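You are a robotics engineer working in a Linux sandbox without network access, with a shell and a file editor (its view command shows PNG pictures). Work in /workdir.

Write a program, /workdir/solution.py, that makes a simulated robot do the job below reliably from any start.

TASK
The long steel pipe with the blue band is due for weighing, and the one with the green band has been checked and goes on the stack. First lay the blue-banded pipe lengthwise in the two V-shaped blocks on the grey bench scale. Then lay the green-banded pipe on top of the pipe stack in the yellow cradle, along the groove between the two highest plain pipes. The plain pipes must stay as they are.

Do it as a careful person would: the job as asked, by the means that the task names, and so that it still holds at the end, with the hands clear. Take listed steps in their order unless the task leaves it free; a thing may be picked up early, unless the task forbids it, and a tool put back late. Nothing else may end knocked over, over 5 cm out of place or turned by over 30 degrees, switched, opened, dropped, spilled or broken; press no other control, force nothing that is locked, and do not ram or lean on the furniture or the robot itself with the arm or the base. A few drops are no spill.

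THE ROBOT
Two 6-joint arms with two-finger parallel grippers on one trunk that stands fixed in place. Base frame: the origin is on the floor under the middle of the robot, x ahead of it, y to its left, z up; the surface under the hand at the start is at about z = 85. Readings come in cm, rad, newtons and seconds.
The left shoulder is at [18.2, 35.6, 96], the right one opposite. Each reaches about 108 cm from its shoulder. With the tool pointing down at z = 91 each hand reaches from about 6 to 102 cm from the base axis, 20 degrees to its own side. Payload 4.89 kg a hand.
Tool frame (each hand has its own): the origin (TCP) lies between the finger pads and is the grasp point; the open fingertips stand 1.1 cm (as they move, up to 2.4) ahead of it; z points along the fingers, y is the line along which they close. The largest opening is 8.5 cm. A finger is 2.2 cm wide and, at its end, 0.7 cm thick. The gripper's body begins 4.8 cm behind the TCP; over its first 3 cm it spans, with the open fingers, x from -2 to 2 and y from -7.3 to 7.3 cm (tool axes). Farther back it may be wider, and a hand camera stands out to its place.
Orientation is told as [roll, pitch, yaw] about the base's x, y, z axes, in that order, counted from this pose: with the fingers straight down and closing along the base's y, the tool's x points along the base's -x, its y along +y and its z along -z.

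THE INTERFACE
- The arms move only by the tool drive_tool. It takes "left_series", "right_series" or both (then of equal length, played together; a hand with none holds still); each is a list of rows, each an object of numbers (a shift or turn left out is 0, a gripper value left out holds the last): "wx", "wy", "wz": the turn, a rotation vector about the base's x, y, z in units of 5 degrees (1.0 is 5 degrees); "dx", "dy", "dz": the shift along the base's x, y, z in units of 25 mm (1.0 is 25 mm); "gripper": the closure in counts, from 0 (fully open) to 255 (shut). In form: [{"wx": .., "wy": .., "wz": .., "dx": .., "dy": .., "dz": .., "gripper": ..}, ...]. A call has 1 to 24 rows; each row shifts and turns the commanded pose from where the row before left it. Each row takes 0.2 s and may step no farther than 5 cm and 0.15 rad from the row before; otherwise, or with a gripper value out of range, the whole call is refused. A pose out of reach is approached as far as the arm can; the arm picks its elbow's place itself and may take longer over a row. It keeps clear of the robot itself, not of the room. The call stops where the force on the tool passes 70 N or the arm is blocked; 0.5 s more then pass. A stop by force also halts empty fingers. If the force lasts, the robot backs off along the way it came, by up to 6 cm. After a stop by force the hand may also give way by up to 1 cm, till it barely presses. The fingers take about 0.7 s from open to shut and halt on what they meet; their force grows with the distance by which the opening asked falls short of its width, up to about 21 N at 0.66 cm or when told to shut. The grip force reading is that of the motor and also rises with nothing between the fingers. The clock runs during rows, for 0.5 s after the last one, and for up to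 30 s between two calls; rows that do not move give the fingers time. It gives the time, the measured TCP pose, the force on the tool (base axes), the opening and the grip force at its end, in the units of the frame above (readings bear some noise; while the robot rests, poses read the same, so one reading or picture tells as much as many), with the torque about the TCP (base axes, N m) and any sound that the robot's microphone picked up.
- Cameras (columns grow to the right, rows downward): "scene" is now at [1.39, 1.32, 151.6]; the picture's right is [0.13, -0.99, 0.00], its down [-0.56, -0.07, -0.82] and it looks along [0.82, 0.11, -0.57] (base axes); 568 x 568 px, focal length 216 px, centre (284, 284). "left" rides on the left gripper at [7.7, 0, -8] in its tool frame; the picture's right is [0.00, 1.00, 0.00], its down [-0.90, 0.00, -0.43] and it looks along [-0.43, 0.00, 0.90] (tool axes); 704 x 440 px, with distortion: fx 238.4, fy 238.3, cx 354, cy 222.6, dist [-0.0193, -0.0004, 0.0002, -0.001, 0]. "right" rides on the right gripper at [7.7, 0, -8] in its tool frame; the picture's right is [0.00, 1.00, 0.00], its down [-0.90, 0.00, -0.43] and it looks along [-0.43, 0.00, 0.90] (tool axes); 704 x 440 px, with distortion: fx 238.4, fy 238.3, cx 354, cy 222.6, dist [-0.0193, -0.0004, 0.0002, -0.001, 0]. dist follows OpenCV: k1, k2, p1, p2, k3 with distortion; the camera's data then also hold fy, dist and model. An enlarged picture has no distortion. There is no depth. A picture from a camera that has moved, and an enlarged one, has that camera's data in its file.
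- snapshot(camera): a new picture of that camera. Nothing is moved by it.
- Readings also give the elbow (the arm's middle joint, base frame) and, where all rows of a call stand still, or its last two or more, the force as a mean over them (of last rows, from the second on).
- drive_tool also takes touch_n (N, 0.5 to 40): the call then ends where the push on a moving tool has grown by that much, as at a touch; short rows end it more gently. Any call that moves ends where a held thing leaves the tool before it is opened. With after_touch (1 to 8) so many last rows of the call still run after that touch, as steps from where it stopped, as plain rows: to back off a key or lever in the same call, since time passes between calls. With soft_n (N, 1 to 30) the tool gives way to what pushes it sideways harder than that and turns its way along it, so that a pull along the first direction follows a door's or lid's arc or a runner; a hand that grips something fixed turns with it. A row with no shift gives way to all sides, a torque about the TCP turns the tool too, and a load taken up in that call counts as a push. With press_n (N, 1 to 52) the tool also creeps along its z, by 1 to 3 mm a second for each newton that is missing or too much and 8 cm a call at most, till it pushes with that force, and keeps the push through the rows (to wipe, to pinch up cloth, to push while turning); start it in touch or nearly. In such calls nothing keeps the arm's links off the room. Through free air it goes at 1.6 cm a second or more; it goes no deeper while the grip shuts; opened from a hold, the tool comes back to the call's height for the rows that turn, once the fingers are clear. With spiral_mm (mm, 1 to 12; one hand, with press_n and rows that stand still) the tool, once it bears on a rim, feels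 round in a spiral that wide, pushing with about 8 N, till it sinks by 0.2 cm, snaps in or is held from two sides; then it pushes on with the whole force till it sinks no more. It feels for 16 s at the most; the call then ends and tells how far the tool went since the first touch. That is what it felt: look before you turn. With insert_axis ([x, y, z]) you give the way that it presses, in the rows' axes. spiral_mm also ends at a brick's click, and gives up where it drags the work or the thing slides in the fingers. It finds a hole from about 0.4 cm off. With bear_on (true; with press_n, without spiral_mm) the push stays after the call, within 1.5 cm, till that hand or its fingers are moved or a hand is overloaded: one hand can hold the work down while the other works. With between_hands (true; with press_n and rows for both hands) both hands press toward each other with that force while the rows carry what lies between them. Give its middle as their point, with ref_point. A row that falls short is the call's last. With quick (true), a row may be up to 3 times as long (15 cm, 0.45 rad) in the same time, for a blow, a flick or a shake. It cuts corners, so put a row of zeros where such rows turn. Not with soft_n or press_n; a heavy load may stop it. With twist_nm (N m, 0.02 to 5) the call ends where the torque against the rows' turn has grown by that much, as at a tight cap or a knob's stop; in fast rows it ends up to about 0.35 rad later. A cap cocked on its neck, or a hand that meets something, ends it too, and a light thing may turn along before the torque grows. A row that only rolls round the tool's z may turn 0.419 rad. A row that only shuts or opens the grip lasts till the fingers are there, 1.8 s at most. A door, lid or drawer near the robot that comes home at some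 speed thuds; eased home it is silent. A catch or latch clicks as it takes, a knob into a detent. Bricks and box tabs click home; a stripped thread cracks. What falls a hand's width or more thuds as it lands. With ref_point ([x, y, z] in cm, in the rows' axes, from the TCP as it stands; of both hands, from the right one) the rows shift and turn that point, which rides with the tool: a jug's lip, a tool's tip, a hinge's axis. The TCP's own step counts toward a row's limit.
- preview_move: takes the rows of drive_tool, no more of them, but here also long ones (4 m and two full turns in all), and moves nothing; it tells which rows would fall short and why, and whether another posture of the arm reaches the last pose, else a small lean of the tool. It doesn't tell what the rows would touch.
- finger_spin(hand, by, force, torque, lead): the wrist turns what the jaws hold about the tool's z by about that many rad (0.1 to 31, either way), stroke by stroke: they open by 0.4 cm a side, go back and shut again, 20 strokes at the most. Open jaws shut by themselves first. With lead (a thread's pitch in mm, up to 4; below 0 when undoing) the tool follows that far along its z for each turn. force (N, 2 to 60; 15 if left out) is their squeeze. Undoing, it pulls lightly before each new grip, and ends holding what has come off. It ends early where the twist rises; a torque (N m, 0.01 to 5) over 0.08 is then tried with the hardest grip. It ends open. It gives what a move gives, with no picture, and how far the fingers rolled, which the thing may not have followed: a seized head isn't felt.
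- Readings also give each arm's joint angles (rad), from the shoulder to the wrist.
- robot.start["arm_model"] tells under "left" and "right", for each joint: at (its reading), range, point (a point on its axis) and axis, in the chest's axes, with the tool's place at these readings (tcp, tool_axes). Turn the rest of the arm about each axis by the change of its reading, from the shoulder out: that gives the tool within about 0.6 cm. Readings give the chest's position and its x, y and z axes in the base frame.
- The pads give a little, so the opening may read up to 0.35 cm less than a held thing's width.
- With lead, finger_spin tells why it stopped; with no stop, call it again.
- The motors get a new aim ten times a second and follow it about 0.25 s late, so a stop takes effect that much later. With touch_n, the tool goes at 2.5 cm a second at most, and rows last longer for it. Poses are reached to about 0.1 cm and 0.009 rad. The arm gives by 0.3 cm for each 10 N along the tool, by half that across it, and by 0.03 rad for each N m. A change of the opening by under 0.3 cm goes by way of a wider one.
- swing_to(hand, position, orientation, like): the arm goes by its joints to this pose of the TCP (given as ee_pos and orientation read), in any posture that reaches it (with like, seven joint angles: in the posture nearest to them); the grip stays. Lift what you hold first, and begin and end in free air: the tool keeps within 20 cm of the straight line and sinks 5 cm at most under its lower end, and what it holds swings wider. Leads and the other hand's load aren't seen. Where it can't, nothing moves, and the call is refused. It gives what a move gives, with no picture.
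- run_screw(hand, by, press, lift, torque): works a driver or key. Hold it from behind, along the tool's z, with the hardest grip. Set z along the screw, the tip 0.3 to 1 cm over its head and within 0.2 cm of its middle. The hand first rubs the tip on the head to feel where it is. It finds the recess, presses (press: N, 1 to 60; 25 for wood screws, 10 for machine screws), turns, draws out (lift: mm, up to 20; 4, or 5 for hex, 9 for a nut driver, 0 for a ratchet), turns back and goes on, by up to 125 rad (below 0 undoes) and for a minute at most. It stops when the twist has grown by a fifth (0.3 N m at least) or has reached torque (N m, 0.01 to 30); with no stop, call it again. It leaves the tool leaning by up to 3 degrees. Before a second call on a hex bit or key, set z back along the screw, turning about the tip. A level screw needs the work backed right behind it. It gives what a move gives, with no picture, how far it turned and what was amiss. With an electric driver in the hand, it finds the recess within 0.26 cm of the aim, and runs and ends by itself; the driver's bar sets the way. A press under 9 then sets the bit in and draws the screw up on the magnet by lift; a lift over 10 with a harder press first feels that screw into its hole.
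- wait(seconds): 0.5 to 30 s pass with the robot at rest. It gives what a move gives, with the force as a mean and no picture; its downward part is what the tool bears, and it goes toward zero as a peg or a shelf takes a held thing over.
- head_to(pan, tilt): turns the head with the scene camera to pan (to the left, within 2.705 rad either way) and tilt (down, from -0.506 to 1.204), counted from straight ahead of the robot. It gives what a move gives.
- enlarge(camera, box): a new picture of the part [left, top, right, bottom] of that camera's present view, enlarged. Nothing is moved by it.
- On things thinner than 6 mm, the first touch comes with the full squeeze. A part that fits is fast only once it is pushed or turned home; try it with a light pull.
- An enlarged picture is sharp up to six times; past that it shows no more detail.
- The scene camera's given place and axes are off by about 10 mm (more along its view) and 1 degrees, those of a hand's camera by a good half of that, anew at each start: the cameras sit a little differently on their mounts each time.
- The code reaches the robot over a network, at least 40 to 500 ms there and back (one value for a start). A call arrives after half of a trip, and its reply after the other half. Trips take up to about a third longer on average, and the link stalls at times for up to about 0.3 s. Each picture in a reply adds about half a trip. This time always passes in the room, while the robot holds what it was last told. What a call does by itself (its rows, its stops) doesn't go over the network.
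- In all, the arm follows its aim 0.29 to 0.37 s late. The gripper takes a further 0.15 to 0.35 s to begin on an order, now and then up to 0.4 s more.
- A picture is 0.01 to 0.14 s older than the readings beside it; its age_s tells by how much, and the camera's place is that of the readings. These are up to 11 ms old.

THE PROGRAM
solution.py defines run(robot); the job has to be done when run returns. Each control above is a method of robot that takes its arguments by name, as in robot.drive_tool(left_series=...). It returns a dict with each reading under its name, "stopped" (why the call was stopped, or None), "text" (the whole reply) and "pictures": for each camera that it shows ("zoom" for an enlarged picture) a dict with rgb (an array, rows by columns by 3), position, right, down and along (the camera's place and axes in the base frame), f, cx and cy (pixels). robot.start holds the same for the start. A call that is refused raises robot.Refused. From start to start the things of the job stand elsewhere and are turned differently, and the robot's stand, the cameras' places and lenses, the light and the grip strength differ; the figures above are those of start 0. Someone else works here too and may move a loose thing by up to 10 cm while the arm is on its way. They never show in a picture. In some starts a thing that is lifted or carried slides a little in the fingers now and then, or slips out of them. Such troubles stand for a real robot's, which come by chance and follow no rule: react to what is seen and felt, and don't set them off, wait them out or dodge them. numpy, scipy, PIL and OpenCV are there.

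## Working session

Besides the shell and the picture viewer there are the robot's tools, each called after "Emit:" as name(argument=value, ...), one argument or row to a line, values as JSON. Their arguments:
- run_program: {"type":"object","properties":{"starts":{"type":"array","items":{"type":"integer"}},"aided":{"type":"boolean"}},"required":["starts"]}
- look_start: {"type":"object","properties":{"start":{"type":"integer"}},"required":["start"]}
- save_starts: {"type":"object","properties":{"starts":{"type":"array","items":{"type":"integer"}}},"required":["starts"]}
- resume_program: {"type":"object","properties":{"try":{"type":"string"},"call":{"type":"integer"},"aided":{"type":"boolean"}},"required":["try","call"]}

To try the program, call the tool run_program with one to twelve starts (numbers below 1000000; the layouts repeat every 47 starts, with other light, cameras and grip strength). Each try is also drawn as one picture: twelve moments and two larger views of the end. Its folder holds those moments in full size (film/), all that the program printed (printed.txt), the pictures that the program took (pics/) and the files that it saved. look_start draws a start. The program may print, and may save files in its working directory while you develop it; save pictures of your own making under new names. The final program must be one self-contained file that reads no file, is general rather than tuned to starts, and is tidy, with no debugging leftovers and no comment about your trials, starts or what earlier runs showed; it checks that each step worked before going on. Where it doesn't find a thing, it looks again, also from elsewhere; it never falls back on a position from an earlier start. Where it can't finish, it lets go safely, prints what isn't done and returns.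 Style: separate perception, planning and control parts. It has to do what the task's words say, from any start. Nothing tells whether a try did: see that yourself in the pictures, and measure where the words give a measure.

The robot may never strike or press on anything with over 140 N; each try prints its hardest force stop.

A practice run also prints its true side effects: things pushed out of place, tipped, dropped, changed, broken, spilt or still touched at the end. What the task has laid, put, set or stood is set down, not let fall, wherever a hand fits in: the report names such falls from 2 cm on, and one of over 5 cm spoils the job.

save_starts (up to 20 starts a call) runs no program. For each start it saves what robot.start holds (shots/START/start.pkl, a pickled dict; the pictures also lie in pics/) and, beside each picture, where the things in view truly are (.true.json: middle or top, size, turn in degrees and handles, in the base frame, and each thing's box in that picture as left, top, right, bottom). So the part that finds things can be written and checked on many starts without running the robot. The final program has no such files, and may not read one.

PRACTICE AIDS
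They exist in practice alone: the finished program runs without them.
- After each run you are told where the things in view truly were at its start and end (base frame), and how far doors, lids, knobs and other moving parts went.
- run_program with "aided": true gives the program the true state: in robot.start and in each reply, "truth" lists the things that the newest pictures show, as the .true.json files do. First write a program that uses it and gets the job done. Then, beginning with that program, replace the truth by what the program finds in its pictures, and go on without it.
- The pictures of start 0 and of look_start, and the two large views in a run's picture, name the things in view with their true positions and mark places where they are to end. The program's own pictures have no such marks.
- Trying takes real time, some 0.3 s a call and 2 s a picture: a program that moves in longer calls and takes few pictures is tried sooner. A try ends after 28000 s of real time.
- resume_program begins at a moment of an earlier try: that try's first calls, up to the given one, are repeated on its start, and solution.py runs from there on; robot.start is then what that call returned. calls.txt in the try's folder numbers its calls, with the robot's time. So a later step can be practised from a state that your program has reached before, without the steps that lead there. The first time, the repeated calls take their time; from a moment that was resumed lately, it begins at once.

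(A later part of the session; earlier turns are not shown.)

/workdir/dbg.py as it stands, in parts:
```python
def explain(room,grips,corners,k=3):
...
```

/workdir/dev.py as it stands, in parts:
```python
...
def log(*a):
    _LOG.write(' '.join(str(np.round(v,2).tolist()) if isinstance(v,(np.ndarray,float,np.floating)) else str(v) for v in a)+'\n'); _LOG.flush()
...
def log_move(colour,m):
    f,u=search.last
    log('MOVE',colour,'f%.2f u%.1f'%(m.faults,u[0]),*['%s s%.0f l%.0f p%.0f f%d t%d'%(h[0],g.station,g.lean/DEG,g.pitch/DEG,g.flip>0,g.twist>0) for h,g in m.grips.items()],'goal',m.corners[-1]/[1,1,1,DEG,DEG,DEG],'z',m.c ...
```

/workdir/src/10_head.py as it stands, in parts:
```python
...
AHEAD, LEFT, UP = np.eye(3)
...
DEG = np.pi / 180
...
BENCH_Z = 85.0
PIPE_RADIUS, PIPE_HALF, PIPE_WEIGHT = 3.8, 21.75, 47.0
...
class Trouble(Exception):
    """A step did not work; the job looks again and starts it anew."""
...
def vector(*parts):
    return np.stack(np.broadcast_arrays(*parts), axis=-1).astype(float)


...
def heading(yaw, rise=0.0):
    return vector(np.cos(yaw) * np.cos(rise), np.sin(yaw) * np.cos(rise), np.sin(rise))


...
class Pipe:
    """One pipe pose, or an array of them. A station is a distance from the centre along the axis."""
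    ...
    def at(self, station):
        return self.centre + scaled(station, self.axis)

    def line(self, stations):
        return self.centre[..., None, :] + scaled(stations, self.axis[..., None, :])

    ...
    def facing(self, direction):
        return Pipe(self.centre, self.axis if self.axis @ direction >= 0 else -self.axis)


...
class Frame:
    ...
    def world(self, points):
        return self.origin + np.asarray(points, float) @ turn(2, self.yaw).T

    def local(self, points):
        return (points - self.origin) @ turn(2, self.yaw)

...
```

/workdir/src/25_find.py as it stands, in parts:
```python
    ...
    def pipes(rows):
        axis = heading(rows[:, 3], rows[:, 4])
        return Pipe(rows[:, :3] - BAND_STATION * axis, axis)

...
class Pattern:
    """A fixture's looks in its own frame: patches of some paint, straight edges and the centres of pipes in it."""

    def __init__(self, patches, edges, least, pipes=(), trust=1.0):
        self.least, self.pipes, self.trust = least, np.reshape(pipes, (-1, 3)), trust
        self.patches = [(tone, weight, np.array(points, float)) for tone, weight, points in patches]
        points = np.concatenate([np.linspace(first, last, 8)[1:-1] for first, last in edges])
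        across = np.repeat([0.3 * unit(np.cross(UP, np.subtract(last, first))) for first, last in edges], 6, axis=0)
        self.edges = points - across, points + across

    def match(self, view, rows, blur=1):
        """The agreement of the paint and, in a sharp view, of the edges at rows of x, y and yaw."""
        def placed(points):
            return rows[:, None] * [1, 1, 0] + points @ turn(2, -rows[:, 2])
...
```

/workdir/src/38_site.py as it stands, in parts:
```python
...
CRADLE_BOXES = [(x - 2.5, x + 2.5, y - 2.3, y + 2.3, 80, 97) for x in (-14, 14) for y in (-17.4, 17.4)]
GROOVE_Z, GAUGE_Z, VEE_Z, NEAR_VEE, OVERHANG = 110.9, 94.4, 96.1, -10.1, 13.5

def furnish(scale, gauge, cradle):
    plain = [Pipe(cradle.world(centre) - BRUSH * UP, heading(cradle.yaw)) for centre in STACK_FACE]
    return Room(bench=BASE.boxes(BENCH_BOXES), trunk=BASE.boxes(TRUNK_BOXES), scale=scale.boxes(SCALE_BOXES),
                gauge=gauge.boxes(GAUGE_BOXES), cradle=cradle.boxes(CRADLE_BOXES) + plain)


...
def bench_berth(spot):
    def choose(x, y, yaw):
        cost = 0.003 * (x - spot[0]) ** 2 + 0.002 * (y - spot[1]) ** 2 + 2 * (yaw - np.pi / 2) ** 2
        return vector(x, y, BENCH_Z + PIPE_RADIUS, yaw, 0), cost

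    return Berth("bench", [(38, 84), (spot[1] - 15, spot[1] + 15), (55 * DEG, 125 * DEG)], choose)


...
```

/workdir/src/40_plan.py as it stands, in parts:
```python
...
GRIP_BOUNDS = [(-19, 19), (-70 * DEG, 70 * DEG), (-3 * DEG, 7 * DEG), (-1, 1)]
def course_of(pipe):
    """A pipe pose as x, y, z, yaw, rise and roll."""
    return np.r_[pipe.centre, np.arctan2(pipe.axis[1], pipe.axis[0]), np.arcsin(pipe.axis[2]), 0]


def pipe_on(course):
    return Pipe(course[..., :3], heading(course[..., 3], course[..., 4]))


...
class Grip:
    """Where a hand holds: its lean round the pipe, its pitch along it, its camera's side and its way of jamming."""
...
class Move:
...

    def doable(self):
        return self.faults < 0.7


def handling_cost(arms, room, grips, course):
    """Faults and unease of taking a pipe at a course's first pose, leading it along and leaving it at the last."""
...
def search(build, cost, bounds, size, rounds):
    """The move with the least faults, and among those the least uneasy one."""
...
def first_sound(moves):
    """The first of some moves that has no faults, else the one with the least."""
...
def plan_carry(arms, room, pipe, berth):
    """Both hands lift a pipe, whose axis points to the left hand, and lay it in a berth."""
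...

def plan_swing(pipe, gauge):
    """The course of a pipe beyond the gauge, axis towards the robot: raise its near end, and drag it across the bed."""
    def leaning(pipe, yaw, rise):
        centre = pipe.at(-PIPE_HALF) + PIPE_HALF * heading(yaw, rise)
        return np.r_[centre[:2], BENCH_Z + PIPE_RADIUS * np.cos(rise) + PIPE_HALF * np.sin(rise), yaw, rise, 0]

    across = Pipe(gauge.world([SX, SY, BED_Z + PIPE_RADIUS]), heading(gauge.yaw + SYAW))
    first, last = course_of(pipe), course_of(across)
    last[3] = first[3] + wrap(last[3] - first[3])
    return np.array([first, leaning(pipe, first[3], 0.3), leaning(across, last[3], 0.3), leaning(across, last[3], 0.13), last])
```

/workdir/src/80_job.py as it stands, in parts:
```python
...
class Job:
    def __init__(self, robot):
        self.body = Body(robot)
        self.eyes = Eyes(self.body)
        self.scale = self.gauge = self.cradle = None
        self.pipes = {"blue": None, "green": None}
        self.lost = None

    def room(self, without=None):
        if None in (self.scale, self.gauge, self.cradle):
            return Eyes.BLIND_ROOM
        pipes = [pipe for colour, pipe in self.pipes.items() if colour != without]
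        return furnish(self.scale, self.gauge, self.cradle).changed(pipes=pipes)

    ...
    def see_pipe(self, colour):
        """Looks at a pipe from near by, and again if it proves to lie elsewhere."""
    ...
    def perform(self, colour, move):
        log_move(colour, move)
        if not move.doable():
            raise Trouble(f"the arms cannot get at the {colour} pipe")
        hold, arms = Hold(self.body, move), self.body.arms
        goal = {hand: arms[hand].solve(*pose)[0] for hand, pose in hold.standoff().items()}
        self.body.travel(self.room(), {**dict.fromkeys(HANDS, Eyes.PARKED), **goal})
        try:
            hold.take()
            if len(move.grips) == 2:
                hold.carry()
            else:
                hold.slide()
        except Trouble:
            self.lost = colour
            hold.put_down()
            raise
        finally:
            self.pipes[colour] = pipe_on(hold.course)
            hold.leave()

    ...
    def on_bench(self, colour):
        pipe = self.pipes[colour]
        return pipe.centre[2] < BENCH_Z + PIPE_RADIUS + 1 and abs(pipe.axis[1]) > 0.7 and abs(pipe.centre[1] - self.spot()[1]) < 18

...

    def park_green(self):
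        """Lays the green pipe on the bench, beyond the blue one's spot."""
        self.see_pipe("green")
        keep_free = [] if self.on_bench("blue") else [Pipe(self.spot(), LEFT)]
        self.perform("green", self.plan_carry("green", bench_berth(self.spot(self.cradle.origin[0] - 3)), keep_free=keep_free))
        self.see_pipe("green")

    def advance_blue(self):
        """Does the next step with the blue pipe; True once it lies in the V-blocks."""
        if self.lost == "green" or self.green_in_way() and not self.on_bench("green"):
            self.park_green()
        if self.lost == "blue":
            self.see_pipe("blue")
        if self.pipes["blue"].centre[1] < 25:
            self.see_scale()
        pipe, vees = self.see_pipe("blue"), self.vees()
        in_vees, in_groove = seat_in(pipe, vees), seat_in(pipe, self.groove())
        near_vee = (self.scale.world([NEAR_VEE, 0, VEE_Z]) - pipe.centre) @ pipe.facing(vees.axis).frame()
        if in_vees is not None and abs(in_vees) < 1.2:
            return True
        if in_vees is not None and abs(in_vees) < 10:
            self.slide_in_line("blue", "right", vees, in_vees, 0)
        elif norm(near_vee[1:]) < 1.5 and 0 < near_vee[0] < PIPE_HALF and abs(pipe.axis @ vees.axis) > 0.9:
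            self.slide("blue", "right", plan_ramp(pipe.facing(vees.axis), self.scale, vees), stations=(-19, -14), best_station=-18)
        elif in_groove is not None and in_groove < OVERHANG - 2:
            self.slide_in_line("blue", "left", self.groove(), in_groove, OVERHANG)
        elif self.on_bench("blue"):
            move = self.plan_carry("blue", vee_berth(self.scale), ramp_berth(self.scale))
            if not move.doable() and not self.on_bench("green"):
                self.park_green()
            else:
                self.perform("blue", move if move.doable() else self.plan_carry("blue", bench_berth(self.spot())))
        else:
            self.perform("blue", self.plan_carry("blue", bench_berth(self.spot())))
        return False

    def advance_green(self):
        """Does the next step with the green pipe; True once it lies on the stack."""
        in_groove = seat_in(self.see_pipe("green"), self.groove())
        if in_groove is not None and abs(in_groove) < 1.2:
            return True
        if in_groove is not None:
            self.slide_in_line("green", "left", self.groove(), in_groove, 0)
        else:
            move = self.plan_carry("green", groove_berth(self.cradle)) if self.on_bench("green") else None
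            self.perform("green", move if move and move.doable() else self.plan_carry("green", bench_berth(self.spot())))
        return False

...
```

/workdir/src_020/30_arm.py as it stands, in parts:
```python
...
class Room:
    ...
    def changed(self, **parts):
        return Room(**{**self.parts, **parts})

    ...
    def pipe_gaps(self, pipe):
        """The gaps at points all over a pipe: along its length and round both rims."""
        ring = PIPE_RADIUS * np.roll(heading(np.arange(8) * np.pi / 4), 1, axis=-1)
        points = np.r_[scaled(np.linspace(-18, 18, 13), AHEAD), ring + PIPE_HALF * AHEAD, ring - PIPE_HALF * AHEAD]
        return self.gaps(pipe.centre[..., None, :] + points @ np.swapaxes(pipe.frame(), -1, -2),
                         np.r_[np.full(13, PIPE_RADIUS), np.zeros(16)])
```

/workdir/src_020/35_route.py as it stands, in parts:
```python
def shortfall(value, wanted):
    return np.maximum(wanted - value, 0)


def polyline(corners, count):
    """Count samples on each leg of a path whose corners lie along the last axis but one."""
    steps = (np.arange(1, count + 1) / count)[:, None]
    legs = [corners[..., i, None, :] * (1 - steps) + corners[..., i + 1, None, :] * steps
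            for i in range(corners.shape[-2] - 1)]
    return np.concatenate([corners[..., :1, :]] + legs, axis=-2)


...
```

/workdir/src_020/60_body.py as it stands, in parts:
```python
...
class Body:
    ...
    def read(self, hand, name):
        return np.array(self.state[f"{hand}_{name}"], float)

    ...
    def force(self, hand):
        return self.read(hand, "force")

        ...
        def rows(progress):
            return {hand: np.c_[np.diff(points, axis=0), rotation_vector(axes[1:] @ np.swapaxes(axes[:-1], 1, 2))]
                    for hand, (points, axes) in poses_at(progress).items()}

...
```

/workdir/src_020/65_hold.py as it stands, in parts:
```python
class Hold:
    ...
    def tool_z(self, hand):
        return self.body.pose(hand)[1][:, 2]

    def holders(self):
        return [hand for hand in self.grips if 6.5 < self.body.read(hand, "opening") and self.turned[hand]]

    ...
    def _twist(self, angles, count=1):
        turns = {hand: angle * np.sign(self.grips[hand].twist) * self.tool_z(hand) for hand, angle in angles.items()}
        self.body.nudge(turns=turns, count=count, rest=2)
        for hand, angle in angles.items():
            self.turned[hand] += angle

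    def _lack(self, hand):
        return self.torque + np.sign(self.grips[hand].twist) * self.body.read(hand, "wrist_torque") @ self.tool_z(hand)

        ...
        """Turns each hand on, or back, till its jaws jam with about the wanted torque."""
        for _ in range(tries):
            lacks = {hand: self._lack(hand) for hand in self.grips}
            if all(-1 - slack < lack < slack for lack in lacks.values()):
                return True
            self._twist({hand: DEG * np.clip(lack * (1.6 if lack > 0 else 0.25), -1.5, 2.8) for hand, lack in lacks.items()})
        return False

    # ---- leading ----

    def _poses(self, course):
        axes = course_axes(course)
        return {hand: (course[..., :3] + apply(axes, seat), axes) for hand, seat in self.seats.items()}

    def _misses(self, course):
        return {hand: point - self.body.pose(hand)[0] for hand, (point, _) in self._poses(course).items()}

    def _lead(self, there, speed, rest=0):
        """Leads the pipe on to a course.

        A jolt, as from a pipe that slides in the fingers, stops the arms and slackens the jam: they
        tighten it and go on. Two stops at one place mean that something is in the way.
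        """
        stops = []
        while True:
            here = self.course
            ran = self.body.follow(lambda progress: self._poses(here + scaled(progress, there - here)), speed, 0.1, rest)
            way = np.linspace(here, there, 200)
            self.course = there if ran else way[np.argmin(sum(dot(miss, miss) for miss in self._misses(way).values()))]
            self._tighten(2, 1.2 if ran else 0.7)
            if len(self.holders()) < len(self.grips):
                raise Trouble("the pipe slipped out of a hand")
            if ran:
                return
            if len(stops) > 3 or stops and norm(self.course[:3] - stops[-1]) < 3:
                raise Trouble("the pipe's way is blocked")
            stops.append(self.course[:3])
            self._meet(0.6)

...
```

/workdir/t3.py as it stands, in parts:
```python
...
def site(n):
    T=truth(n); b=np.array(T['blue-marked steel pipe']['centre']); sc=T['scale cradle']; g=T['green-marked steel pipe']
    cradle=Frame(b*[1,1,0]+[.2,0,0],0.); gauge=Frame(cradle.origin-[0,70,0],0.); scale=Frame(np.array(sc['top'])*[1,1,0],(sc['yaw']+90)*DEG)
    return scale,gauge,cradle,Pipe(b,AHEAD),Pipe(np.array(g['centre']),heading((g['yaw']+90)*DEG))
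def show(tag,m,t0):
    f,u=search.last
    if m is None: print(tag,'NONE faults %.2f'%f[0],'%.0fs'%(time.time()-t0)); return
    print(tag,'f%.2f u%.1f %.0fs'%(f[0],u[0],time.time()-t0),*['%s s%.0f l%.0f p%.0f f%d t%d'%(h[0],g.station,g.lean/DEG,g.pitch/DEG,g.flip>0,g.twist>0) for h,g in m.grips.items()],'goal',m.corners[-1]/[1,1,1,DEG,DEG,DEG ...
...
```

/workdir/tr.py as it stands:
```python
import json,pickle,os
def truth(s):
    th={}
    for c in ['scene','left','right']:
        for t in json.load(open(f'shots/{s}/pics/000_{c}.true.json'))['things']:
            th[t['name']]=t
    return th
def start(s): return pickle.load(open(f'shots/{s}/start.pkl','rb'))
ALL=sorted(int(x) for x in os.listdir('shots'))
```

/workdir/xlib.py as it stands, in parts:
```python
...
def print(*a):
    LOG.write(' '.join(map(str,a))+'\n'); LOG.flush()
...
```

```bash
cd /workdir; cat t3.py dbg.py; ls runs | tail -30; ls shots | head -60; cat last.sh
```

```text
exec(open('lib.py').read())
from tr import *
import sys
np.set_printoptions(precision=1,suppress=True,linewidth=190)
S0=start(0); arms={h:Arm(h,S0) for h in HANDS}
def site(n):
    T=truth(n); b=np.array(T['blue-marked steel pipe']['centre']); sc=T['scale cradle']; g=T['green-marked steel pipe']
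    cradle=Frame(b*[1,1,0]+[.2,0,0],0.); gauge=Frame(cradle.origin-[0,70,0],0.); scale=Frame(np.array(sc['top'])*[1,1,0],(sc['yaw']+90)*DEG)
    return scale,gauge,cradle,Pipe(b,AHEAD),Pipe(np.array(g['centre']),heading((g['yaw']+90)*DEG))
def show(tag,m,t0):
    f,u=search.last
    if m is None: print(tag,'NONE faults %.2f'%f[0],'%.0fs'%(time.time()-t0)); return
    print(tag,'f%.2f u%.1f %.0fs'%(f[0],u[0],time.time()-t0),*['%s s%.0f l%.0f p%.0f f%d t%d'%(h[0],g.station,g.lean/DEG,g.pitch/DEG,g.flip>0,g.twist>0) for h,g in m.grips.items()],'goal',m.corners[-1]/[1,1,1,DEG,DEG,DEG],'z',m.corners[:,2],flush=True)
if __name__=='__main__':
  print(arms['left'].low,arms['left'].high)
  for n in map(int,sys.argv[1:]):
    scale,gauge,cradle,blue,green=site(n); room=furnish(scale,gauge,cradle)
    spot=np.array([47,cradle.origin[1]-38]); bp=Pipe(np.r_[spot,88.8],LEFT)
    t0=time.time(); m=plan_carry(arms,room,bp,groove_berth(cradle)); show(f'{n} T4',m,t0)
    t0=time.time(); m=plan_carry(arms,room.changed(green=[green]),bp,vee_berth(scale)); show(f'{n} T2 {scale.origin[:2]}',m,t0)
    if m is None:
        t0=time.time(); m=plan_carry(arms,room.changed(green=[green]),bp,ramp_berth(scale)); show(f'{n} S2',m,t0)
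    t0=time.time(); m=plan_carry(arms,room.changed(blue=[Pipe(scale.world([0,0,VEE_Z]),AHEAD)]),green.facing([-1,.5,0]),bench_berth(spot)); show(f'{n} T3 {green.centre}',m,t0)
def explain(room,grips,corners,k=3):
    course=polyline(corners,k)
    stages=np.concatenate([course[[0,0]],course,course[[-1,-1]]]); jam=np.r_[0,0,np.ones(len(course)),0,0]; back=np.r_[STANDOFF,np.zeros(len(course)+2),STANDOFF]
    sp=[]
    for h,g in grips.items():
        q,sl=arms[h].solve(*g.pose(stages,jam,back)); s=arms[h].place(q)[2]; sp.append(s)
        gaps=room.gaps(s[:,2:],Arm.RADII[2:])-MARGINS
        print(h,'slack',sl); print('   gap-m',gaps.min(-1)); print('   which',gaps.argmin(-1)+2)
    if len(sp)==2: print('between',gap_between(*sp))
    print('pipe',room.pipe_gaps(pipe_on(course)).min(-1)); print(corners/[1,1,1,DEG,DEG,DEG])
def xsearch(build,cost,bounds,size,rounds):
    def total(rows):
        f,u=cost(rows); return 6*f+u
    best=minimise(total,*np.transpose(bounds),60,300,0)[0][None]; search.last=cost(best)
    grips,corners=build(best)
    return Move({hand: Grip(*(part.item() for part in astuple(grip))) for hand, grip in grips.items()}, corners[0])
020_start46
020_start9
021_start101
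021_start102
021_start105
021_start106
021_start109
021_start111
021_start112
021_start114
021_start115
021_start96
021_start97
021_start99
022_start163
022_start166
022_start167
022_start170
022_start175
022_start176
022_start177
022_start178
022_start179
022_start180
022_start182
022_start183
023_start163
023_start177
023_start183
023_start185
0
1
10
11
12
13
14
15
16
17
18
19
2
20
21
22
23
24
25
26
27
28
29
3
30
31
32
33
34
35
36
37
38
39
4
40
41
42
43
44
45
46
47
48
5
51
56
57
6
7
8
9
#!/bin/bash
ls -d runs/*/ | sort | tail -${1:-1}
```

Emit:
look_start(
  start=40,
)

```text
time: 0.0
left_ee_pos: [36.44, 61.82, 130.19]
left_orientation: [0.0, 0.0, 0.0]
left_force: [0.9, 1.0, 0.6]
left_wrist_torque: [0.01, -0.01, 0.01]
left_opening: 8.52
left_finger_force: 0.1
left_joint angles: [-0.955, -0.271, 0.0, 1.381, 1.11, 1.571, -0.955]
left_elbow: [-0.03, 32.49, 137.03]
right_ee_pos: [36.75, -12.47, 136.26]
right_orientation: [0.003, 0.0, 0.0]
right_force: [-0.7, 0.5, 0.6]
right_wrist_torque: [0.01, 0.0, 0.0]
right_opening: 8.54
right_finger_force: 0.1
right_joint angles: [0.443, -0.049, 0.0, 1.023, 0.977, 1.569, 0.443]
right_elbow: [4.14, -42.06, 138.52]
chest position: [0.0, 0.0, 96.0]
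chest axes: [[1.0, 0.0, 0.0], [0.0, 1.0, 0.0], [0.0, 0.0, 1.0]]
head pan, tilt: [-0.08, 0.805]
pictures: runs/024_start40/pics/000_scene.png, runs/024_start40/pics/000_right.png, runs/024_start40/pics/000_left.png
```

View /workdir/runs/024_start40/pics/000_scene.png

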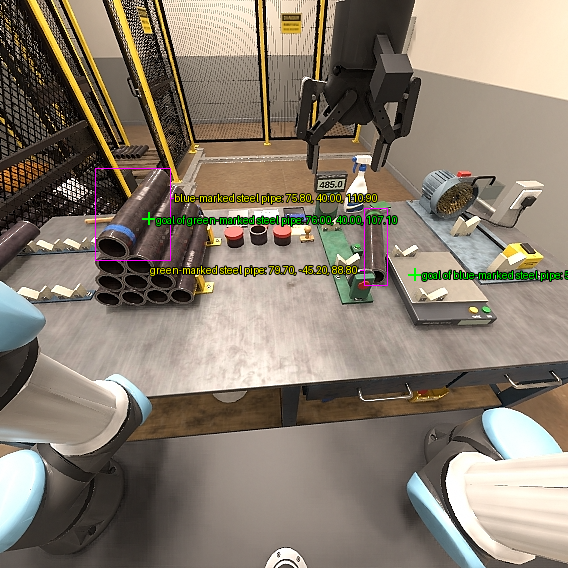

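```bash
cd /workdir; cat > t9.py <<'E'
exec(open('t3.py').read().split("if __name__")[0])
for n in range(47):
    scale,gauge,cradle,blue,green=site(n)
    print(n,'scale',scale.origin[:2],'%.0f'%(scale.yaw/DEG),'gauge',gauge.origin[:2],'green in gauge frame',gauge.local(green.centre),'%.0f'%(course_of(green)[3]/DEG))
E
python t9.py; cat lib.py
```

```text
0 scale [ 74.  -37.2] 0 gauge [ 76. -20.] green in gauge frame [ 3.8  0.  94.4] 0
1 scale [ 88.5 -45.5] 0 gauge [ 81. -25.] green in gauge frame [ 3.8  0.  94.4] 0
2 scale [ 80.4 -45.5] 0 gauge [ 76. -25.] green in gauge frame [ 2.8  0.  94.4] 180
3 scale [ 61.7 -45.5] 0 gauge [ 76. -25.] green in gauge frame [ 3.8  0.  94.4] 0
4 scale [ 74.  -57.7] 0 gauge [ 76. -30.] green in gauge frame [-2.4  3.4 90.3] -101
5 scale [ 89.4 -45.5] 0 gauge [ 81. -25.] green in gauge frame [-0.4  0.  94.4] 0
6 scale [ 89.1 -50.5] 0 gauge [ 76. -30.] green in gauge frame [ 3.8  0.  94.4] 0
7 scale [ 64.5 -45.5] 0 gauge [ 81. -25.] green in gauge frame [ 2.7  0.  94.4] 0
8 scale [ 83.1 -45.5] 0 gauge [ 76. -25.] green in gauge frame [-0.4  0.  94.4] 180
9 scale [ 90.8 -50.6] 0 gauge [ 76. -30.] green in gauge frame [ 3.8 -3.8 92.6] -15
10 scale [ 81.3 -50.5] 0 gauge [ 76. -30.] green in gauge frame [-17.3   5.2  93.5] 146
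11 scale [ 63.9 -45.5] 0 gauge [ 76. -25.] green in gauge frame [ 3.8  0.  94.4] 0
12 scale [ 62.3 -50.5] 0 gauge [ 76. -30.] green in gauge frame [ 3.8  0.  94.4] 0
13 scale [ 79.  -52.5] 0 gauge [ 81. -25.] green in gauge frame [-1.7  1.1 90.4] 70
14 scale [ 63.7 -50.9] 0 gauge [ 76. -30.] green in gauge frame [ 3.4 -4.5 92.6] -154
15 scale [ 87.4 -45.5] 0 gauge [ 76. -25.] green in gauge frame [ 3.8  0.  94.4] 0
16 scale [ 86.2 -50.5] 0 gauge [ 76. -30.] green in gauge frame [ 2.   1.9 95.4] -173
17 scale [ 82.6 -50.5] 0 gauge [ 76. -30.] green in gauge frame [ 3.8  0.  94.4] 0
18 scale [ 62.  -45.5] 0 gauge [ 81. -25.] green in gauge frame [ 2.9  0.  94.4] 180
19 scale [ 54.4 -45.5] 0 gauge [ 76. -25.] green in gauge frame [-3.6 -0.3 90.5] 121
20 scale [ 86.8 -45.5] 0 gauge [ 76. -25.] green in gauge frame [ 3.8  0.  94.4] 0
21 scale [ 67.4 -50.5] 0 gauge [ 81. -30.] green in gauge frame [ 3.8  0.  94.4] 0
22 scale [ 65.  -45.5] 0 gauge [ 76. -25.] green in gauge frame [-0.1  0.  94.4] 180
23 scale [ 90.9 -45.5] 0 gauge [ 76. -25.] green in gauge frame [ 3.8  0.  94.4] 0
24 scale [ 57.8 -50.5] 0 gauge [ 76. -30.] green in gauge frame [ 3.7 -3.8 92.6] -8
25 scale [ 65.8 -45.5] 0 gauge [ 76. -25.] green in gauge frame [ 3.8  0.  94.4] 0
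26 scale [ 86.6 -45.5] 0 gauge [ 76. -25.] green in gauge frame [ 3.8  0.  94.4] 0
27 scale [ 78.2 -50.5] 0 gauge [ 76. -30.] green in gauge frame [ 2.1  0.  94.4] 180
28 scale [ 78.  -45.5] 0 gauge [ 76. -25.] green in gauge frame [ 3.3 -1.5 95.5] -175
29 scale [ 78.5 -50.5] 0 gauge [ 76. -30.] green in gauge frame [ 3.8  0.  94.4] 0
30 scale [ 74. -50.] 0 gauge [ 76. -25.] green in gauge frame [ 3.7 -4.1 92.7] -20
31 scale [ 54.7 -45.5] 0 gauge [ 76. -25.] green in gauge frame [-3.7 -2.4 90.6] -81
32 scale [ 54.7 -40.5] 0 gauge [ 76. -20.] green in gauge frame [ 3.8  0.  94.4] 0
33 scale [ 74. -49.] 0 gauge [ 76. -20.] green in gauge frame [ 0.3  0.  94.4] 0
34 scale [ 61.8 -45.5] 0 gauge [ 81. -25.] green in gauge frame [ 3.8  0.  94.4] 0
35 scale [ 74.  -49.7] 0 gauge [ 76. -25.] green in gauge frame [-0.2  2.  95.2] -170
36 scale [ 79.5 -45.5] 0 gauge [ 76. -25.] green in gauge frame [ 0.6  0.  94.4] 0
37 scale [ 81.2 -50.5] 0 gauge [ 76. -30.] green in gauge frame [ 3.8  0.  94.4] 0
38 scale [ 87.5 -40.5] 0 gauge [ 76. -20.] green in gauge frame [ 1.9  0.  94.4] 180
39 scale [ 83.  -50.5] 0 gauge [ 81. -30.] green in gauge frame [ 3.9  0.  94.4] 0
40 scale [ 56.4 -51.6] -3 gauge [ 76. -30.] green in gauge frame [  3.7 -15.2  88.8] -18
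41 scale [ 79.2 -45.5] 0 gauge [ 76. -25.] green in gauge frame [ 3.8  0.  94.4] 0
42 scale [ 84.  -45.5] 0 gauge [ 81. -25.] green in gauge frame [ 3.8  0.  94.4] 0
43 scale [ 79.  -46.2] 0 gauge [ 81. -20.] green in gauge frame [ 3.8  0.  94.4] 0
44 scale [ 90.  -45.5] 0 gauge [ 76. -25.] green in gauge frame [ 0.9  0.  94.4] 0
45 scale [ 74. -41.] 0 gauge [ 76. -25.] green in gauge frame [ 3.8  0.  94.4] 0
46 scale [ 93.9 -50.6] 0 gauge [ 81. -30.] green in gauge frame [ 1.9 -3.5 92.9] 129
import glob,pickle,time
exec(''.join(open(f).read() for f in sorted(glob.glob('/workdir/src/[0-9]*.py'))))
def load(d,ALLV=True):
    data,T=pickle.load(open(d+'/data.pkl','rb'))
    V=[]
    for tag,hand,pose,pic in data:
        pic['rgb']=cv2.imdecode(pic['rgb'],1); v=View(pic,[p[:13] if h==hand else p for h,p in zip(HANDS,pose)] if isinstance(pose,list) else ()); v.tag=tag; v.hand=hand; v.pic=pic; V.append(v)
    M={}
    for h in HANDS:
        M[h],n=find_mount([v for v in V if v.hand==h and (ALLV or v.tag=='survey')]); M[h+'n']=n
        for v in V:
            if v.hand==h: v.correct(M[h])
    return V,T,M
def ortho(v,x0,x1,y0,y1,z,s=10):
    X,Y=np.meshgrid(np.arange(x1,x0,-1/s),np.arange(y1,y0,-1/s),indexing='ij')
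    return np.clip(v.sample(np.exp(v.shade),vector(X,Y,z))*150,0,255).astype(np.uint8)
def save(im,name='a'): cv2.imwrite(f'/workdir/pics/{name}.png',im[...,::-1])
def gridded(v,x0,x1,y0,y1,z,s=10,ox=0,oy=0,step=5):
    im=ortho(v,x0+ox,x1+ox,y0+oy,y1+oy,z,s).copy()
    for x in range(int(np.ceil(x0/step))*step,int(x1)+1,step):
        r=int(round((x1-x)*s)); im[r:r+1,::4]=(255,0,0); cv2.putText(im,str(x),(2,r-2),0,0.4,(255,255,0),1)
    for y in range(int(np.ceil(y0/step))*step,int(y1)+1,step):
        c=int(round((y1-y)*s)); im[::4,c:c+1]=(255,0,0); cv2.putText(im,str(y),(c+2,12),0,0.4,(255,255,0),1)
    return im
def wire(v,boxes,im=None,k=1):
    if im is None: im=cv2.resize(np.clip(np.exp(v.shade)*150,0,255).astype(np.uint8),None,fx=k,fy=k,interpolation=cv2.INTER_CUBIC)
    for o,yaw,(x0,x1,y0,y1,z0,z1) in boxes:
        P=np.array([[x,y,z] for x in(x0,x1) for y in(y0,y1) for z in(max(z0,85),z1)])@turn(2,yaw).T+o
        px,d=v.project(P); px=(px+.5)*k-.5
        for i in range(8):
            for b in(1,2,4):
                if i&b==0 and d[i]>2 and d[i|b]>2 and np.abs(px[[i,i|b]]).max()<5000: cv2.line(im,px[i].round().astype(int).tolist(),px[i|b].round().astype(int).tolist(),(255,0,255) if i&1 else (255,255,0),1)
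    return im

import os
def cached(n):
    f=f'/tmp/cache{n}.pkl'
    if not os.path.exists(f):
        V,T,M=load(f'/workdir/data/{n}',False)
        pickle.dump(([v.__dict__ for v in V],T,M),open(f,'wb'))
    D,T,M=pickle.load(open(f,'rb')); V=[]
    for d in D: v=View.__new__(View); v.__dict__=d; v.tones=v._tones(); V.append(v)
    return V,T,M
SETS=sorted(int(n) for n in os.listdir('/workdir/data'))
def pic(v): return np.clip(np.exp(v.shade)*150*(0.6+0.4*v.clear[...,None]),0,255).astype(np.uint8)
def views(run,ids,mounts=True):
    import re
    M={}
    for l in open(run+'/log.txt'):
        if l.startswith('mount'):
            a=[float(x) for x in re.findall(r'-?\d+\.?\d*',l)]; M[l.split()[1]]=np.r_[a[:3],np.array(a[3:6])*DEG]
    out=[]
    for i in ids:
        h,p,s,T,t=pickle.load(open(run+'/view%03d.pkl'%i,'rb')); p['rgb']=cv2.imdecode(p['rgb'],1)
        v=View(p,s).correct(M[h]); v.hand,v.T,v.time,v.rgb,v.pic,v.spheres=h,T,t,p['rgb'],p,s; out.append(v)
    return out
```

```bash
cd /workdir; python - <<'E'
s=open('src/40_plan.py').read()
i=s.index('def plan_swing')
s=s[:i]+'''def plan_swing(arms, room, pipe, gauge):
    """The right hand raises the near end of a pipe that lies beyond the gauge, and brings it across the gauge's bed.

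    The far end stays on the bench; it is turned on the spot or trailed, and never skids sideways.
    """
    start, foot = course_of(pipe), pipe.at(-PIPE_HALF)
    start[3] %= 2 * np.pi
    off_bench = room.changed(bench=[])

    def leaning(end, yaw, rise):
        x, y, _ = (end + PIPE_HALF * heading(yaw, rise)).T
        return vector(x, y, BENCH_Z + PIPE_RADIUS * np.cos(rise) + PIPE_HALF * np.sin(rise), yaw, rise, 0)

    def build(rows):
        x, yaw, rise = rows.T[5:]
        across = Pipe(gauge.world(vector(x, 0, BED_Z + PIPE_RADIUS)), heading(yaw))
        end = across.at(-PIPE_HALF)
        trail = np.arctan2((end - foot)[:, 1], (end - foot)[:, 0]) % (2 * np.pi)
        corners = ([start] + [leaning(foot, angle, rise) for angle in np.linspace(start[3], trail, 3)]
                   + [leaning(end, angle, rise) for angle in np.linspace(trail, yaw, 3)]
                   + [leaning(end, yaw, 0.13), vector(*across.centre.T, yaw, 0, 0)])
        return {"right": Grip(*rows.T[:5, :, None])}, np.stack(np.broadcast_arrays(*corners), axis=1)

    def cost(rows):
        grips, corners = build(rows)
        faults, unease = handling_cost(arms, room, grips, corners)
        aloft = off_bench.pipe_gaps(pipe_on(polyline(corners[:, 1:-2], 2))).min((-1, -2))
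        laid = off_bench.pipe_gaps(pipe_on(corners[:, -2:] + [0, 0, 1.5, 0, 0, 0])).min((-1, -2))
        return faults + shortfall(aloft, 1.5) + shortfall(laid, 1.2), unease + 2 * rows[:, 6] + 3 * rows[:, 7]

    bounds = [(15, 19)] + GRIP_BOUNDS[1:] + [(-1, 1), (2, 9), (95 * DEG, 130 * DEG), (0.2, 0.45)]
    return search(build, cost, bounds, 50, 80)
'''
open('src/40_plan.py','w').write(s)
s=open('src/38_site.py').read()
s=s.replace("GROOVE_Z, GAUGE_Z, VEE_Z, NEAR_VEE, OVERHANG = 110.9, 94.4, 96.1, -10.1, 13.5","GROOVE_Z, GAUGE_Z, BED_Z, VEE_Z, NEAR_VEE, OVERHANG = 110.9, 94.4, 87.0, 96.1, -10.1, 13.5")
open('src/38_site.py','w').write(s)
E
cat > t8.py <<'E'
exec(open('t3.py').read().split("if __name__")[0]); exec(open('dbg.py').read().split('def xsearch')[0])
scale,gauge,cradle,blue,green=site(40); room=furnish(scale,gauge,cradle)
spot=np.array([47,2.]); green=green.facing([-1,1,0])
r=room.changed(b=[blue])
t0=time.time(); m=plan_carry(arms,r,green,bench_berth([73,2])); show('direct',m,t0)
t0=time.time(); m=plan_swing(arms,r,green,gauge); show('swing',m,t0); c=m.corners
explain(r,m.grips,m.corners,1); print(pipe_on(c).line(np.array([-21.75,21.75])).reshape(-1,6))
r=r.changed(f=[Pipe(np.r_[spot,88.8],LEFT)])
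t0=time.time(); m=plan_carry(arms,r,pipe_on(c[-1]),bench_berth([73,2])); show('park',m,t0)
E
python t8.py
```

```text
direct f2.56 u7.3 15s l s19 l35 p-1 f1 t0 r s-9 l15 p-1 f1 t1 goal [ 59.    0.8  88.8 116.6   0.  -30.2] z [ 88.8 104.8  99.   91.8  88.8]
swing f1.03 u6.4 3s r s19 l-7 p-3 f1 t0 goal [ 84.3 -30.   90.8 114.1   0.    0. ] z [88.8 96.3 96.3 96.3 96.3 96.3 96.3 91.6 90.8]
right slack [10.4 10.4 10.4 10.4 10.4 10.4 10.4  9.9  9.7 10.4 10.5 10.5 10.5]
   gap-m [ 1.6 -1.  -0.9  3.5  3.5  3.5  2.5  3.5  3.5  3.   2.5  1.5  3.5]
   which [16 20 20  2  2  2 26  2  2 24 21 21  2]
pipe [-0.   0.5  0.5  0.5  0.5  0.5  0.5  0.   0. ]
[[ 79.7 -45.2  88.8 162.   -0.    0. ]
 [ 81.  -45.6  96.3 162.   20.8   0. ]
 [ 80.9 -46.   96.3 163.   20.8   0. ]
 [ 80.8 -46.3  96.3 163.9  20.8   0. ]
 [ 73.7 -44.2  96.3 163.9  20.8   0. ]
 [ 77.8 -36.5  96.3 139.   20.8   0. ]
 [ 84.9 -31.3  96.3 114.1  20.8   0. ]
 [ 84.4 -30.2  91.6 114.1   7.4   0. ]
 [ 84.3 -30.   90.8 114.1   0.    0. ]]
[[100.4 -51.9  88.8  59.  -38.5  88.8]
 [100.4 -51.9  88.6  61.7 -39.4 104. ]
 [100.4 -51.9  88.6  61.5 -40.  104. ]
 [100.4 -51.9  88.6  61.3 -40.7 104. ]
 [ 93.2 -49.8  88.6  54.1 -38.6 104. ]
 [ 93.2 -49.8  88.6  62.5 -23.2 104. ]
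 [ 93.2 -49.8  88.6  76.6 -12.7 104. ]
 [ 93.2 -49.8  88.8  75.6 -10.5  94.4]
 [ 93.2 -49.8  90.8  75.4 -10.2  90.8]]
park f0.00 u2.3 6s l s13 l-30 p1 f1 t1 r s-13 l-30 p0 f0 t0 goal [72.3 -0.  88.8 90.1  0.  33.1] z [90.8 95.1 95.  93.5 88.8]
```

```bash
cd /workdir; cat slips.py; for r in $(grep -l "slipped out" runs/*/log.txt); do echo "== $r"; grep -B7 -A0 "slipped out" $r | grep -v "^SEE" | cut -c1-190 | head -0; done; python - <<'E'
import glob,re
for f in sorted(glob.glob('runs/0[12]*/log.txt')):
    L=open(f).read().split('\n')
    for i,l in enumerate(L):
        m=re.findall(r' o(\d+\.\d+)',l)
        if ('_lead' in l or '_tighten' in l) and any(float(x)<6.5 for x in m):
            if f>='runs/017':
                print('==',f); print('\n'.join(x[:150] for x in L[max(i-4,0):i+1]))
            break
E
```

```text
import re,sys,glob,numpy as np
for d in sorted(glob.glob(f'runs/{sys.argv[1]}_start*')):
    out=[];st=None
    for l in open(d+'/log.txt'):
        if l.startswith('MOVE'):
            st=[float(x) for x in re.findall(r' s(-?\d+)',l)]
            if len(st)==2: out.append([])
        m=re.match(r'  (\d+) (\S+) L (\S+) (\S+) (\S+) F.*? T(\S+) o\S+ R (\S+) (\S+) (\S+) F.*? T(\S+) .*\| \[(\S+), (\S+), (\S+)\]',l)
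        if m and len(st)==2 and (m[2].startswith('_lead') or m[2]=='_twist/take'):
            a=np.array(m.groups()[2:],float); w=-st[1]/(st[0]-st[1]); p=w*a[:3]+(1-w)*a[4:7]
            out[-1].append('%d'%round(10*(a[10]-p[2]))+('!' if 'stopped' in l else ''))
    print(d[-7:],' | '.join(' '.join(o) for o in out))
== runs/020_start14/log.txt
== runs/020_start30/log.txt
== runs/022_start163/log.txt
== runs/022_start183/log.txt
== runs/019_start27/log.txt
  503 _twist/_tighten L 66.8 11.7 108.7 F[7, 11, -35] T3.5 o8.45 R 43.5 -7.9 108.7 F[-8, -11, -12] T-2.5 o8.49 | [59.1, 5.2, 109.2]  
  508 _lead/carry L 74.2 26.5 111.2 F[15, 14, -32] T3.2 o8.50 R 45.4 15.8 110.9 F[-14, -15, -15] T-0.8 o8.49 | [64.9, 23.0, 111.3]  
  509 _twist/_tighten L 74.2 26.4 111.2 F[16, 10, -32] T3.1 o8.50 R 45.4 15.8 111.0 F[-16, -9, -15] T-1.9 o8.49 | [64.9, 23.0, 111.3]  
  511 _twist/_tighten L 74.2 26.4 111.2 F[15, 9, -32] T3.2 o8.50 R 45.3 15.8 111.0 F[-16, -10, -15] T-2.2 o8.49 | [64.9, 23.0, 111.3]  
  513 _lead/carry L 76.6 31.3 112.2 F[-2, -7, -68] T-3.5 o7.99 R 46.8 24.9 112.3 F[0, 0, 0] T0.0 o3.47 | [70.5, 26.5, 104.4] stopped in row 8 (right h
== runs/020_start14/log.txt
  LIFT 45.8 -0.34
  138 _meet/carry L 75.6 38.0 113.2 F[0, 4, -32] T3.3 o8.59 R 43.9 38.3 113.3 F[0, -4, -15] T-2.5 o8.62 | [62.6, 38.0, 113.9]  
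  140 _lead/carry L 75.7 35.4 117.2 F[0, 3, -31] T3.4 o8.59 R 43.9 35.5 117.0 F[0, -4, -16] T-2.6 o8.62 | [62.7, 35.3, 117.5]  
  144 _lead/carry L 64.0 3.6 96.5 F[-3, 4, -29] T3.5 o8.60 R 37.3 -13.8 96.4 F[3, -4, -17] T-2.3 o8.55 | [53.0, -3.5, 95.8]  
  147 _lead/carry L 50.8 9.4 94.8 F[0, 0, 0] T0.0 o6.07 R 39.9 -20.6 92.5 F[-3, -1, -24] T-1.0 o8.20 | [46.9, -3.4, 90.4] stopped in row 10 (left hand
== runs/020_start30/log.txt
  132 _lead/carry L 74.6 41.3 115.4 F[12, 3, -32] T2.9 o8.64 R 42.9 41.6 115.9 F[-13, -3, -15] T-2.2 o8.64 | [63.4, 41.0, 116.4]  
  136 _lead/carry L 56.9 19.4 108.8 F[8, 9, -33] T2.5 o8.64 R 34.6 -3.1 109.3 F[-9, -9, -14] T-2.7 o8.64 | [49.2, 11.2, 109.8]  
  139 _lead/carry L 40.9 17.1 92.4 F[-1, 11, -33] T2.3 o8.64 R 40.9 -14.8 92.2 F[1, -11, -13] T-2.0 o8.60 | [41.2, 5.9, 93.1]  
  140 _meet/_lay L 40.5 17.2 91.8 F[-3, 10, -32] T1.3 o8.29 R 41.2 -15.0 92.3 F[10, -15, -1] T0.4 o5.21 | [41.6, 6.5, 90.7] stopped in row 1 (right ha
  142 _lead/_lay L 40.3 17.6 90.3 F[-3, 16, -34] T1.3 o8.29 R 40.9 -15.2 91.6 F[-5, -17, 33] T-0.0 o1.21 | [41.5, 7.3, 89.1]  
== runs/022_start163/log.txt
  LIFT 47.2 -0.69
  226 _meet/carry L 43.6 28.7 91.0 F[-4, 16, -12] T-1.8 o8.59 R 44.0 0.9 90.9 F[5, -15, -34] T2.7 o8.59 | [43.8, 8.2, 91.7]  
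  228 _lead/carry L 43.5 31.2 100.1 F[-3, 16, -13] T-1.8 o8.59 R 44.0 3.5 99.9 F[3, -16, -33] T2.6 o8.59 | [43.8, 10.8, 100.7]  
  232 _lead/carry L 38.8 -4.9 104.4 F[-16, 8, -12] T-1.4 o8.53 R 60.6 -22.0 104.8 F[16, -8, -36] T2.4 o8.59 | [55.1, -17.7, 104.9]  
  233 _twist/_tighten L 38.9 -5.1 104.5 F[1, 0, -1] T0.0 o5.28 R 60.7 -21.1 105.5 F[0, 4, 0] T0.0 o7.71 | [54.7, -15.6, 96.4] stopped in row 3 (left h
== runs/022_start183/log.txt
  126 _twist/_tighten L 65.6 8.3 96.6 F[8, 9, -34] T2.7 o8.63 R 40.9 -10.3 96.8 F[-7, -10, -13] T-1.9 o8.57 | [57.6, 2.0, 96.9]  
  129 _lead/carry L 46.4 13.8 92.1 F[-4, 10, -34] T2.6 o8.63 R 44.9 -17.1 92.3 F[3, -10, -12] T-1.7 o8.57 | [46.1, 3.5, 92.4]  
  130 _meet/_lay L 46.5 13.8 91.6 F[-4, 16, -35] T3.0 o8.63 R 44.8 -17.1 91.5 F[4, -16, -13] T-1.5 o8.57 | [46.2, 3.5, 91.7]  
  132 _lead/_lay L 46.3 13.8 89.8 F[-6, 12, -34] T3.0 o8.63 R 44.7 -17.1 89.8 F[6, -11, -12] T-1.4 o8.57 | [46.1, 3.5, 90.0]  
  134 _twist/_tighten L 45.9 13.9 89.8 F[-6, 7, -35] T1.3 o8.35 R 44.9 -17.2 90.5 F[2, -12, 2] T0.1 o5.81 | [46.2, 3.8, 89.2] stopped in row 3 (right 
```

```bash
cd /workdir; python - <<'E'
s=open('src/65_hold.py').read()
a=s.index('    def _lack(self, hand):'); b=s.index('    # ---- leading ----')
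s=s[:a]+'''    def _jam(self, hand):
        return -np.sign(self.grips[hand].twist) * self.body.read(hand, "wrist_torque") @ self.tool_z(hand)

    def _tighten(self, tries):
        """Turns each hand on, or back, till its jaws jam with about the wanted torque."""
        for _ in range(tries):
            lacks = {hand: self.torque - self._jam(hand) for hand in self.grips}
            if all(-1.7 < lack < 0.7 for lack in lacks.values()):
                return True
            self._twist({hand: DEG * np.clip(lack * (1.6 if lack > 0 else 0.25), -1.5, 2.8) for hand, lack in lacks.items()})
        return False

    def _keep_tight(self):
        """Turns on only a hand whose jam is too slack for its load: near the fingertips, more would squeeze the pipe out."""
        for _ in range(2):
            lacks = {hand: 0.8 + 0.037 * max(-self.body.force(hand)[2], 0) - self._jam(hand) for hand in self.holders()}
            angles = {hand: DEG * min(1.0 + 1.6 * lack, 2.8) for hand, lack in lacks.items() if lack > 0}
            if angles:
                self._twist(angles)

'''+s[b:]
s=s.replace("            self._tighten(2, 1.2 if ran else 0.7)\n","            self._keep_tight()\n")
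open('src/65_hold.py','w').write(s)

s=open('src/40_plan.py').read()
s=s.replace('''    def doable(self):
        return self.faults < 0.7
''','''    def doable(self, extra=0.0):
        return self.faults < 0.7 + extra
''')
open('src/40_plan.py','w').write(s)

s=open('src/80_job.py').read()
s=s.replace('''        self.lost = None

''','''        self.lost, self.daring = None, 0.0

''',1)
s=s.replace('''        log_move(colour, move)
        if not move.doable():
            raise Trouble(f"the arms cannot get at the {colour} pipe")
''','''        """Does a move; where none keeps all the margins, the next ones may use up some more of them."""
        log_move(colour, move)
        if not move.doable(self.daring):
            self.daring = min(self.daring + 0.4, 0.8)
            raise Trouble(f"the arms cannot get at the {colour} pipe")
        self.daring = 0.0
''')
s=s.replace('''    def park_green(self):
        """Lays the green pipe on the bench, beyond the blue one's spot."""
        self.see_pipe("green")
        keep_free = [] if self.on_bench("blue") else [Pipe(self.spot(), LEFT)]
        self.perform("green", self.plan_carry("green", bench_berth(self.spot(self.cradle.origin[0] - 3)), keep_free=keep_free))
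        self.see_pipe("green")
''','''    def lay_on_bench(self, colour, spot, keep_free=()):
        """Carries a pipe to the bench; one beyond the gauge that only the right hand reaches is first brought nearer."""
        pipe, move = self.pipes[colour], self.plan_carry(colour, bench_berth(spot), keep_free=keep_free)
        if not move.doable() and pipe.centre[2] < BENCH_Z + PIPE_RADIUS + 1 and self.gauge.local(pipe.centre)[1] < -6:
            swing = plan_swing(self.body.arms, self.room(colour), pipe.facing(LEFT - AHEAD), self.gauge)
            move = first_sound([move, swing])
        self.perform(colour, move)

    def park_green(self):
        """Lays the green pipe on the bench, beyond the blue one's spot."""
        self.see_pipe("green")
        self.lay_on_bench("green", self.spot(self.cradle.origin[0] - 3), [] if self.on_bench("blue") else [Pipe(self.spot(), LEFT)])
        self.see_pipe("green")
''')
s=s.replace('''            if not move.doable() and not self.on_bench("green"):
                self.park_green()
            else:
                self.perform("blue", move if move.doable() else self.plan_carry("blue", bench_berth(self.spot())))
        else:
            self.perform("blue", self.plan_carry("blue", bench_berth(self.spot())))
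''','''            if move.doable():
                self.perform("blue", move)
            elif self.on_bench("green"):
                self.lay_on_bench("blue", self.spot())
            else:
                self.park_green()
        else:
            self.lay_on_bench("blue", self.spot())
''')
s=s.replace('''            self.perform("green", move if move and move.doable() else self.plan_carry("green", bench_berth(self.spot())))
''','''            if move and move.doable():
                self.perform("green", move)
            else:
                self.lay_on_bench("green", self.spot())
''')
open('src/80_job.py','w').write(s)
s=open('src/25_find.py').read()
s=s.replace('''    """A fixture's looks in its own frame: patches of some paint, straight edges and the centres of pipes in it."""
''','''    """A fixture's looks in its own frame: patches of some paint, straight edges and the centres of pipes in it.

    It counts as found where the scores for paint and edges pass least; trust weighs the paint against the edges.
    """
''')
open('src/25_find.py','w').write(s)
E
python final.py; ./mk.sh; sed -n '/def advance_blue/,/def repeat/p' src/80_job.py
```

```text
lines 1501 longest 132
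unused []
undefined []
    def advance_blue(self):
        """Does the next step with the blue pipe; True once it lies in the V-blocks."""
        if self.lost == "green" or self.green_in_way() and not self.on_bench("green"):
            self.park_green()
        if self.lost == "blue":
            self.see_pipe("blue")
        if self.pipes["blue"].centre[1] < 25:
            self.see_scale()
        pipe, vees = self.see_pipe("blue"), self.vees()
        in_vees, in_groove = seat_in(pipe, vees), seat_in(pipe, self.groove())
        near_vee = (self.scale.world([NEAR_VEE, 0, VEE_Z]) - pipe.centre) @ pipe.facing(vees.axis).frame()
        if in_vees is not None and abs(in_vees) < 1.2:
            return True
        if in_vees is not None and abs(in_vees) < 10:
            self.slide_in_line("blue", "right", vees, in_vees, 0)
        elif norm(near_vee[1:]) < 1.5 and 0 < near_vee[0] < PIPE_HALF and abs(pipe.axis @ vees.axis) > 0.9:
            self.slide("blue", "right", plan_ramp(pipe.facing(vees.axis), self.scale, vees), stations=(-19, -14), best_station=-18)
        elif in_groove is not None and in_groove < OVERHANG - 2:
            self.slide_in_line("blue", "left", self.groove(), in_groove, OVERHANG)
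        elif self.on_bench("blue"):
            move = self.plan_carry("blue", vee_berth(self.scale), ramp_berth(self.scale))
            if move.doable():
                self.perform("blue", move)
            elif self.on_bench("green"):
                self.lay_on_bench("blue", self.spot())
            else:
                self.park_green()
        else:
            self.lay_on_bench("blue", self.spot())
        return False

    def advance_green(self):
        """Does the next step with the green pipe; True once it lies on the stack."""
        in_groove = seat_in(self.see_pipe("green"), self.groove())
        if in_groove is not None and abs(in_groove) < 1.2:
            return True
        if in_groove is not None:
            self.slide_in_line("green", "left", self.groove(), in_groove, 0)
        else:
            move = self.plan_carry("green", groove_berth(self.cradle)) if self.on_bench("green") else None
            if move and move.doable():
                self.perform("green", move)
            else:
                self.lay_on_bench("green", self.spot())
        return False

    def repeat(self, step):
```

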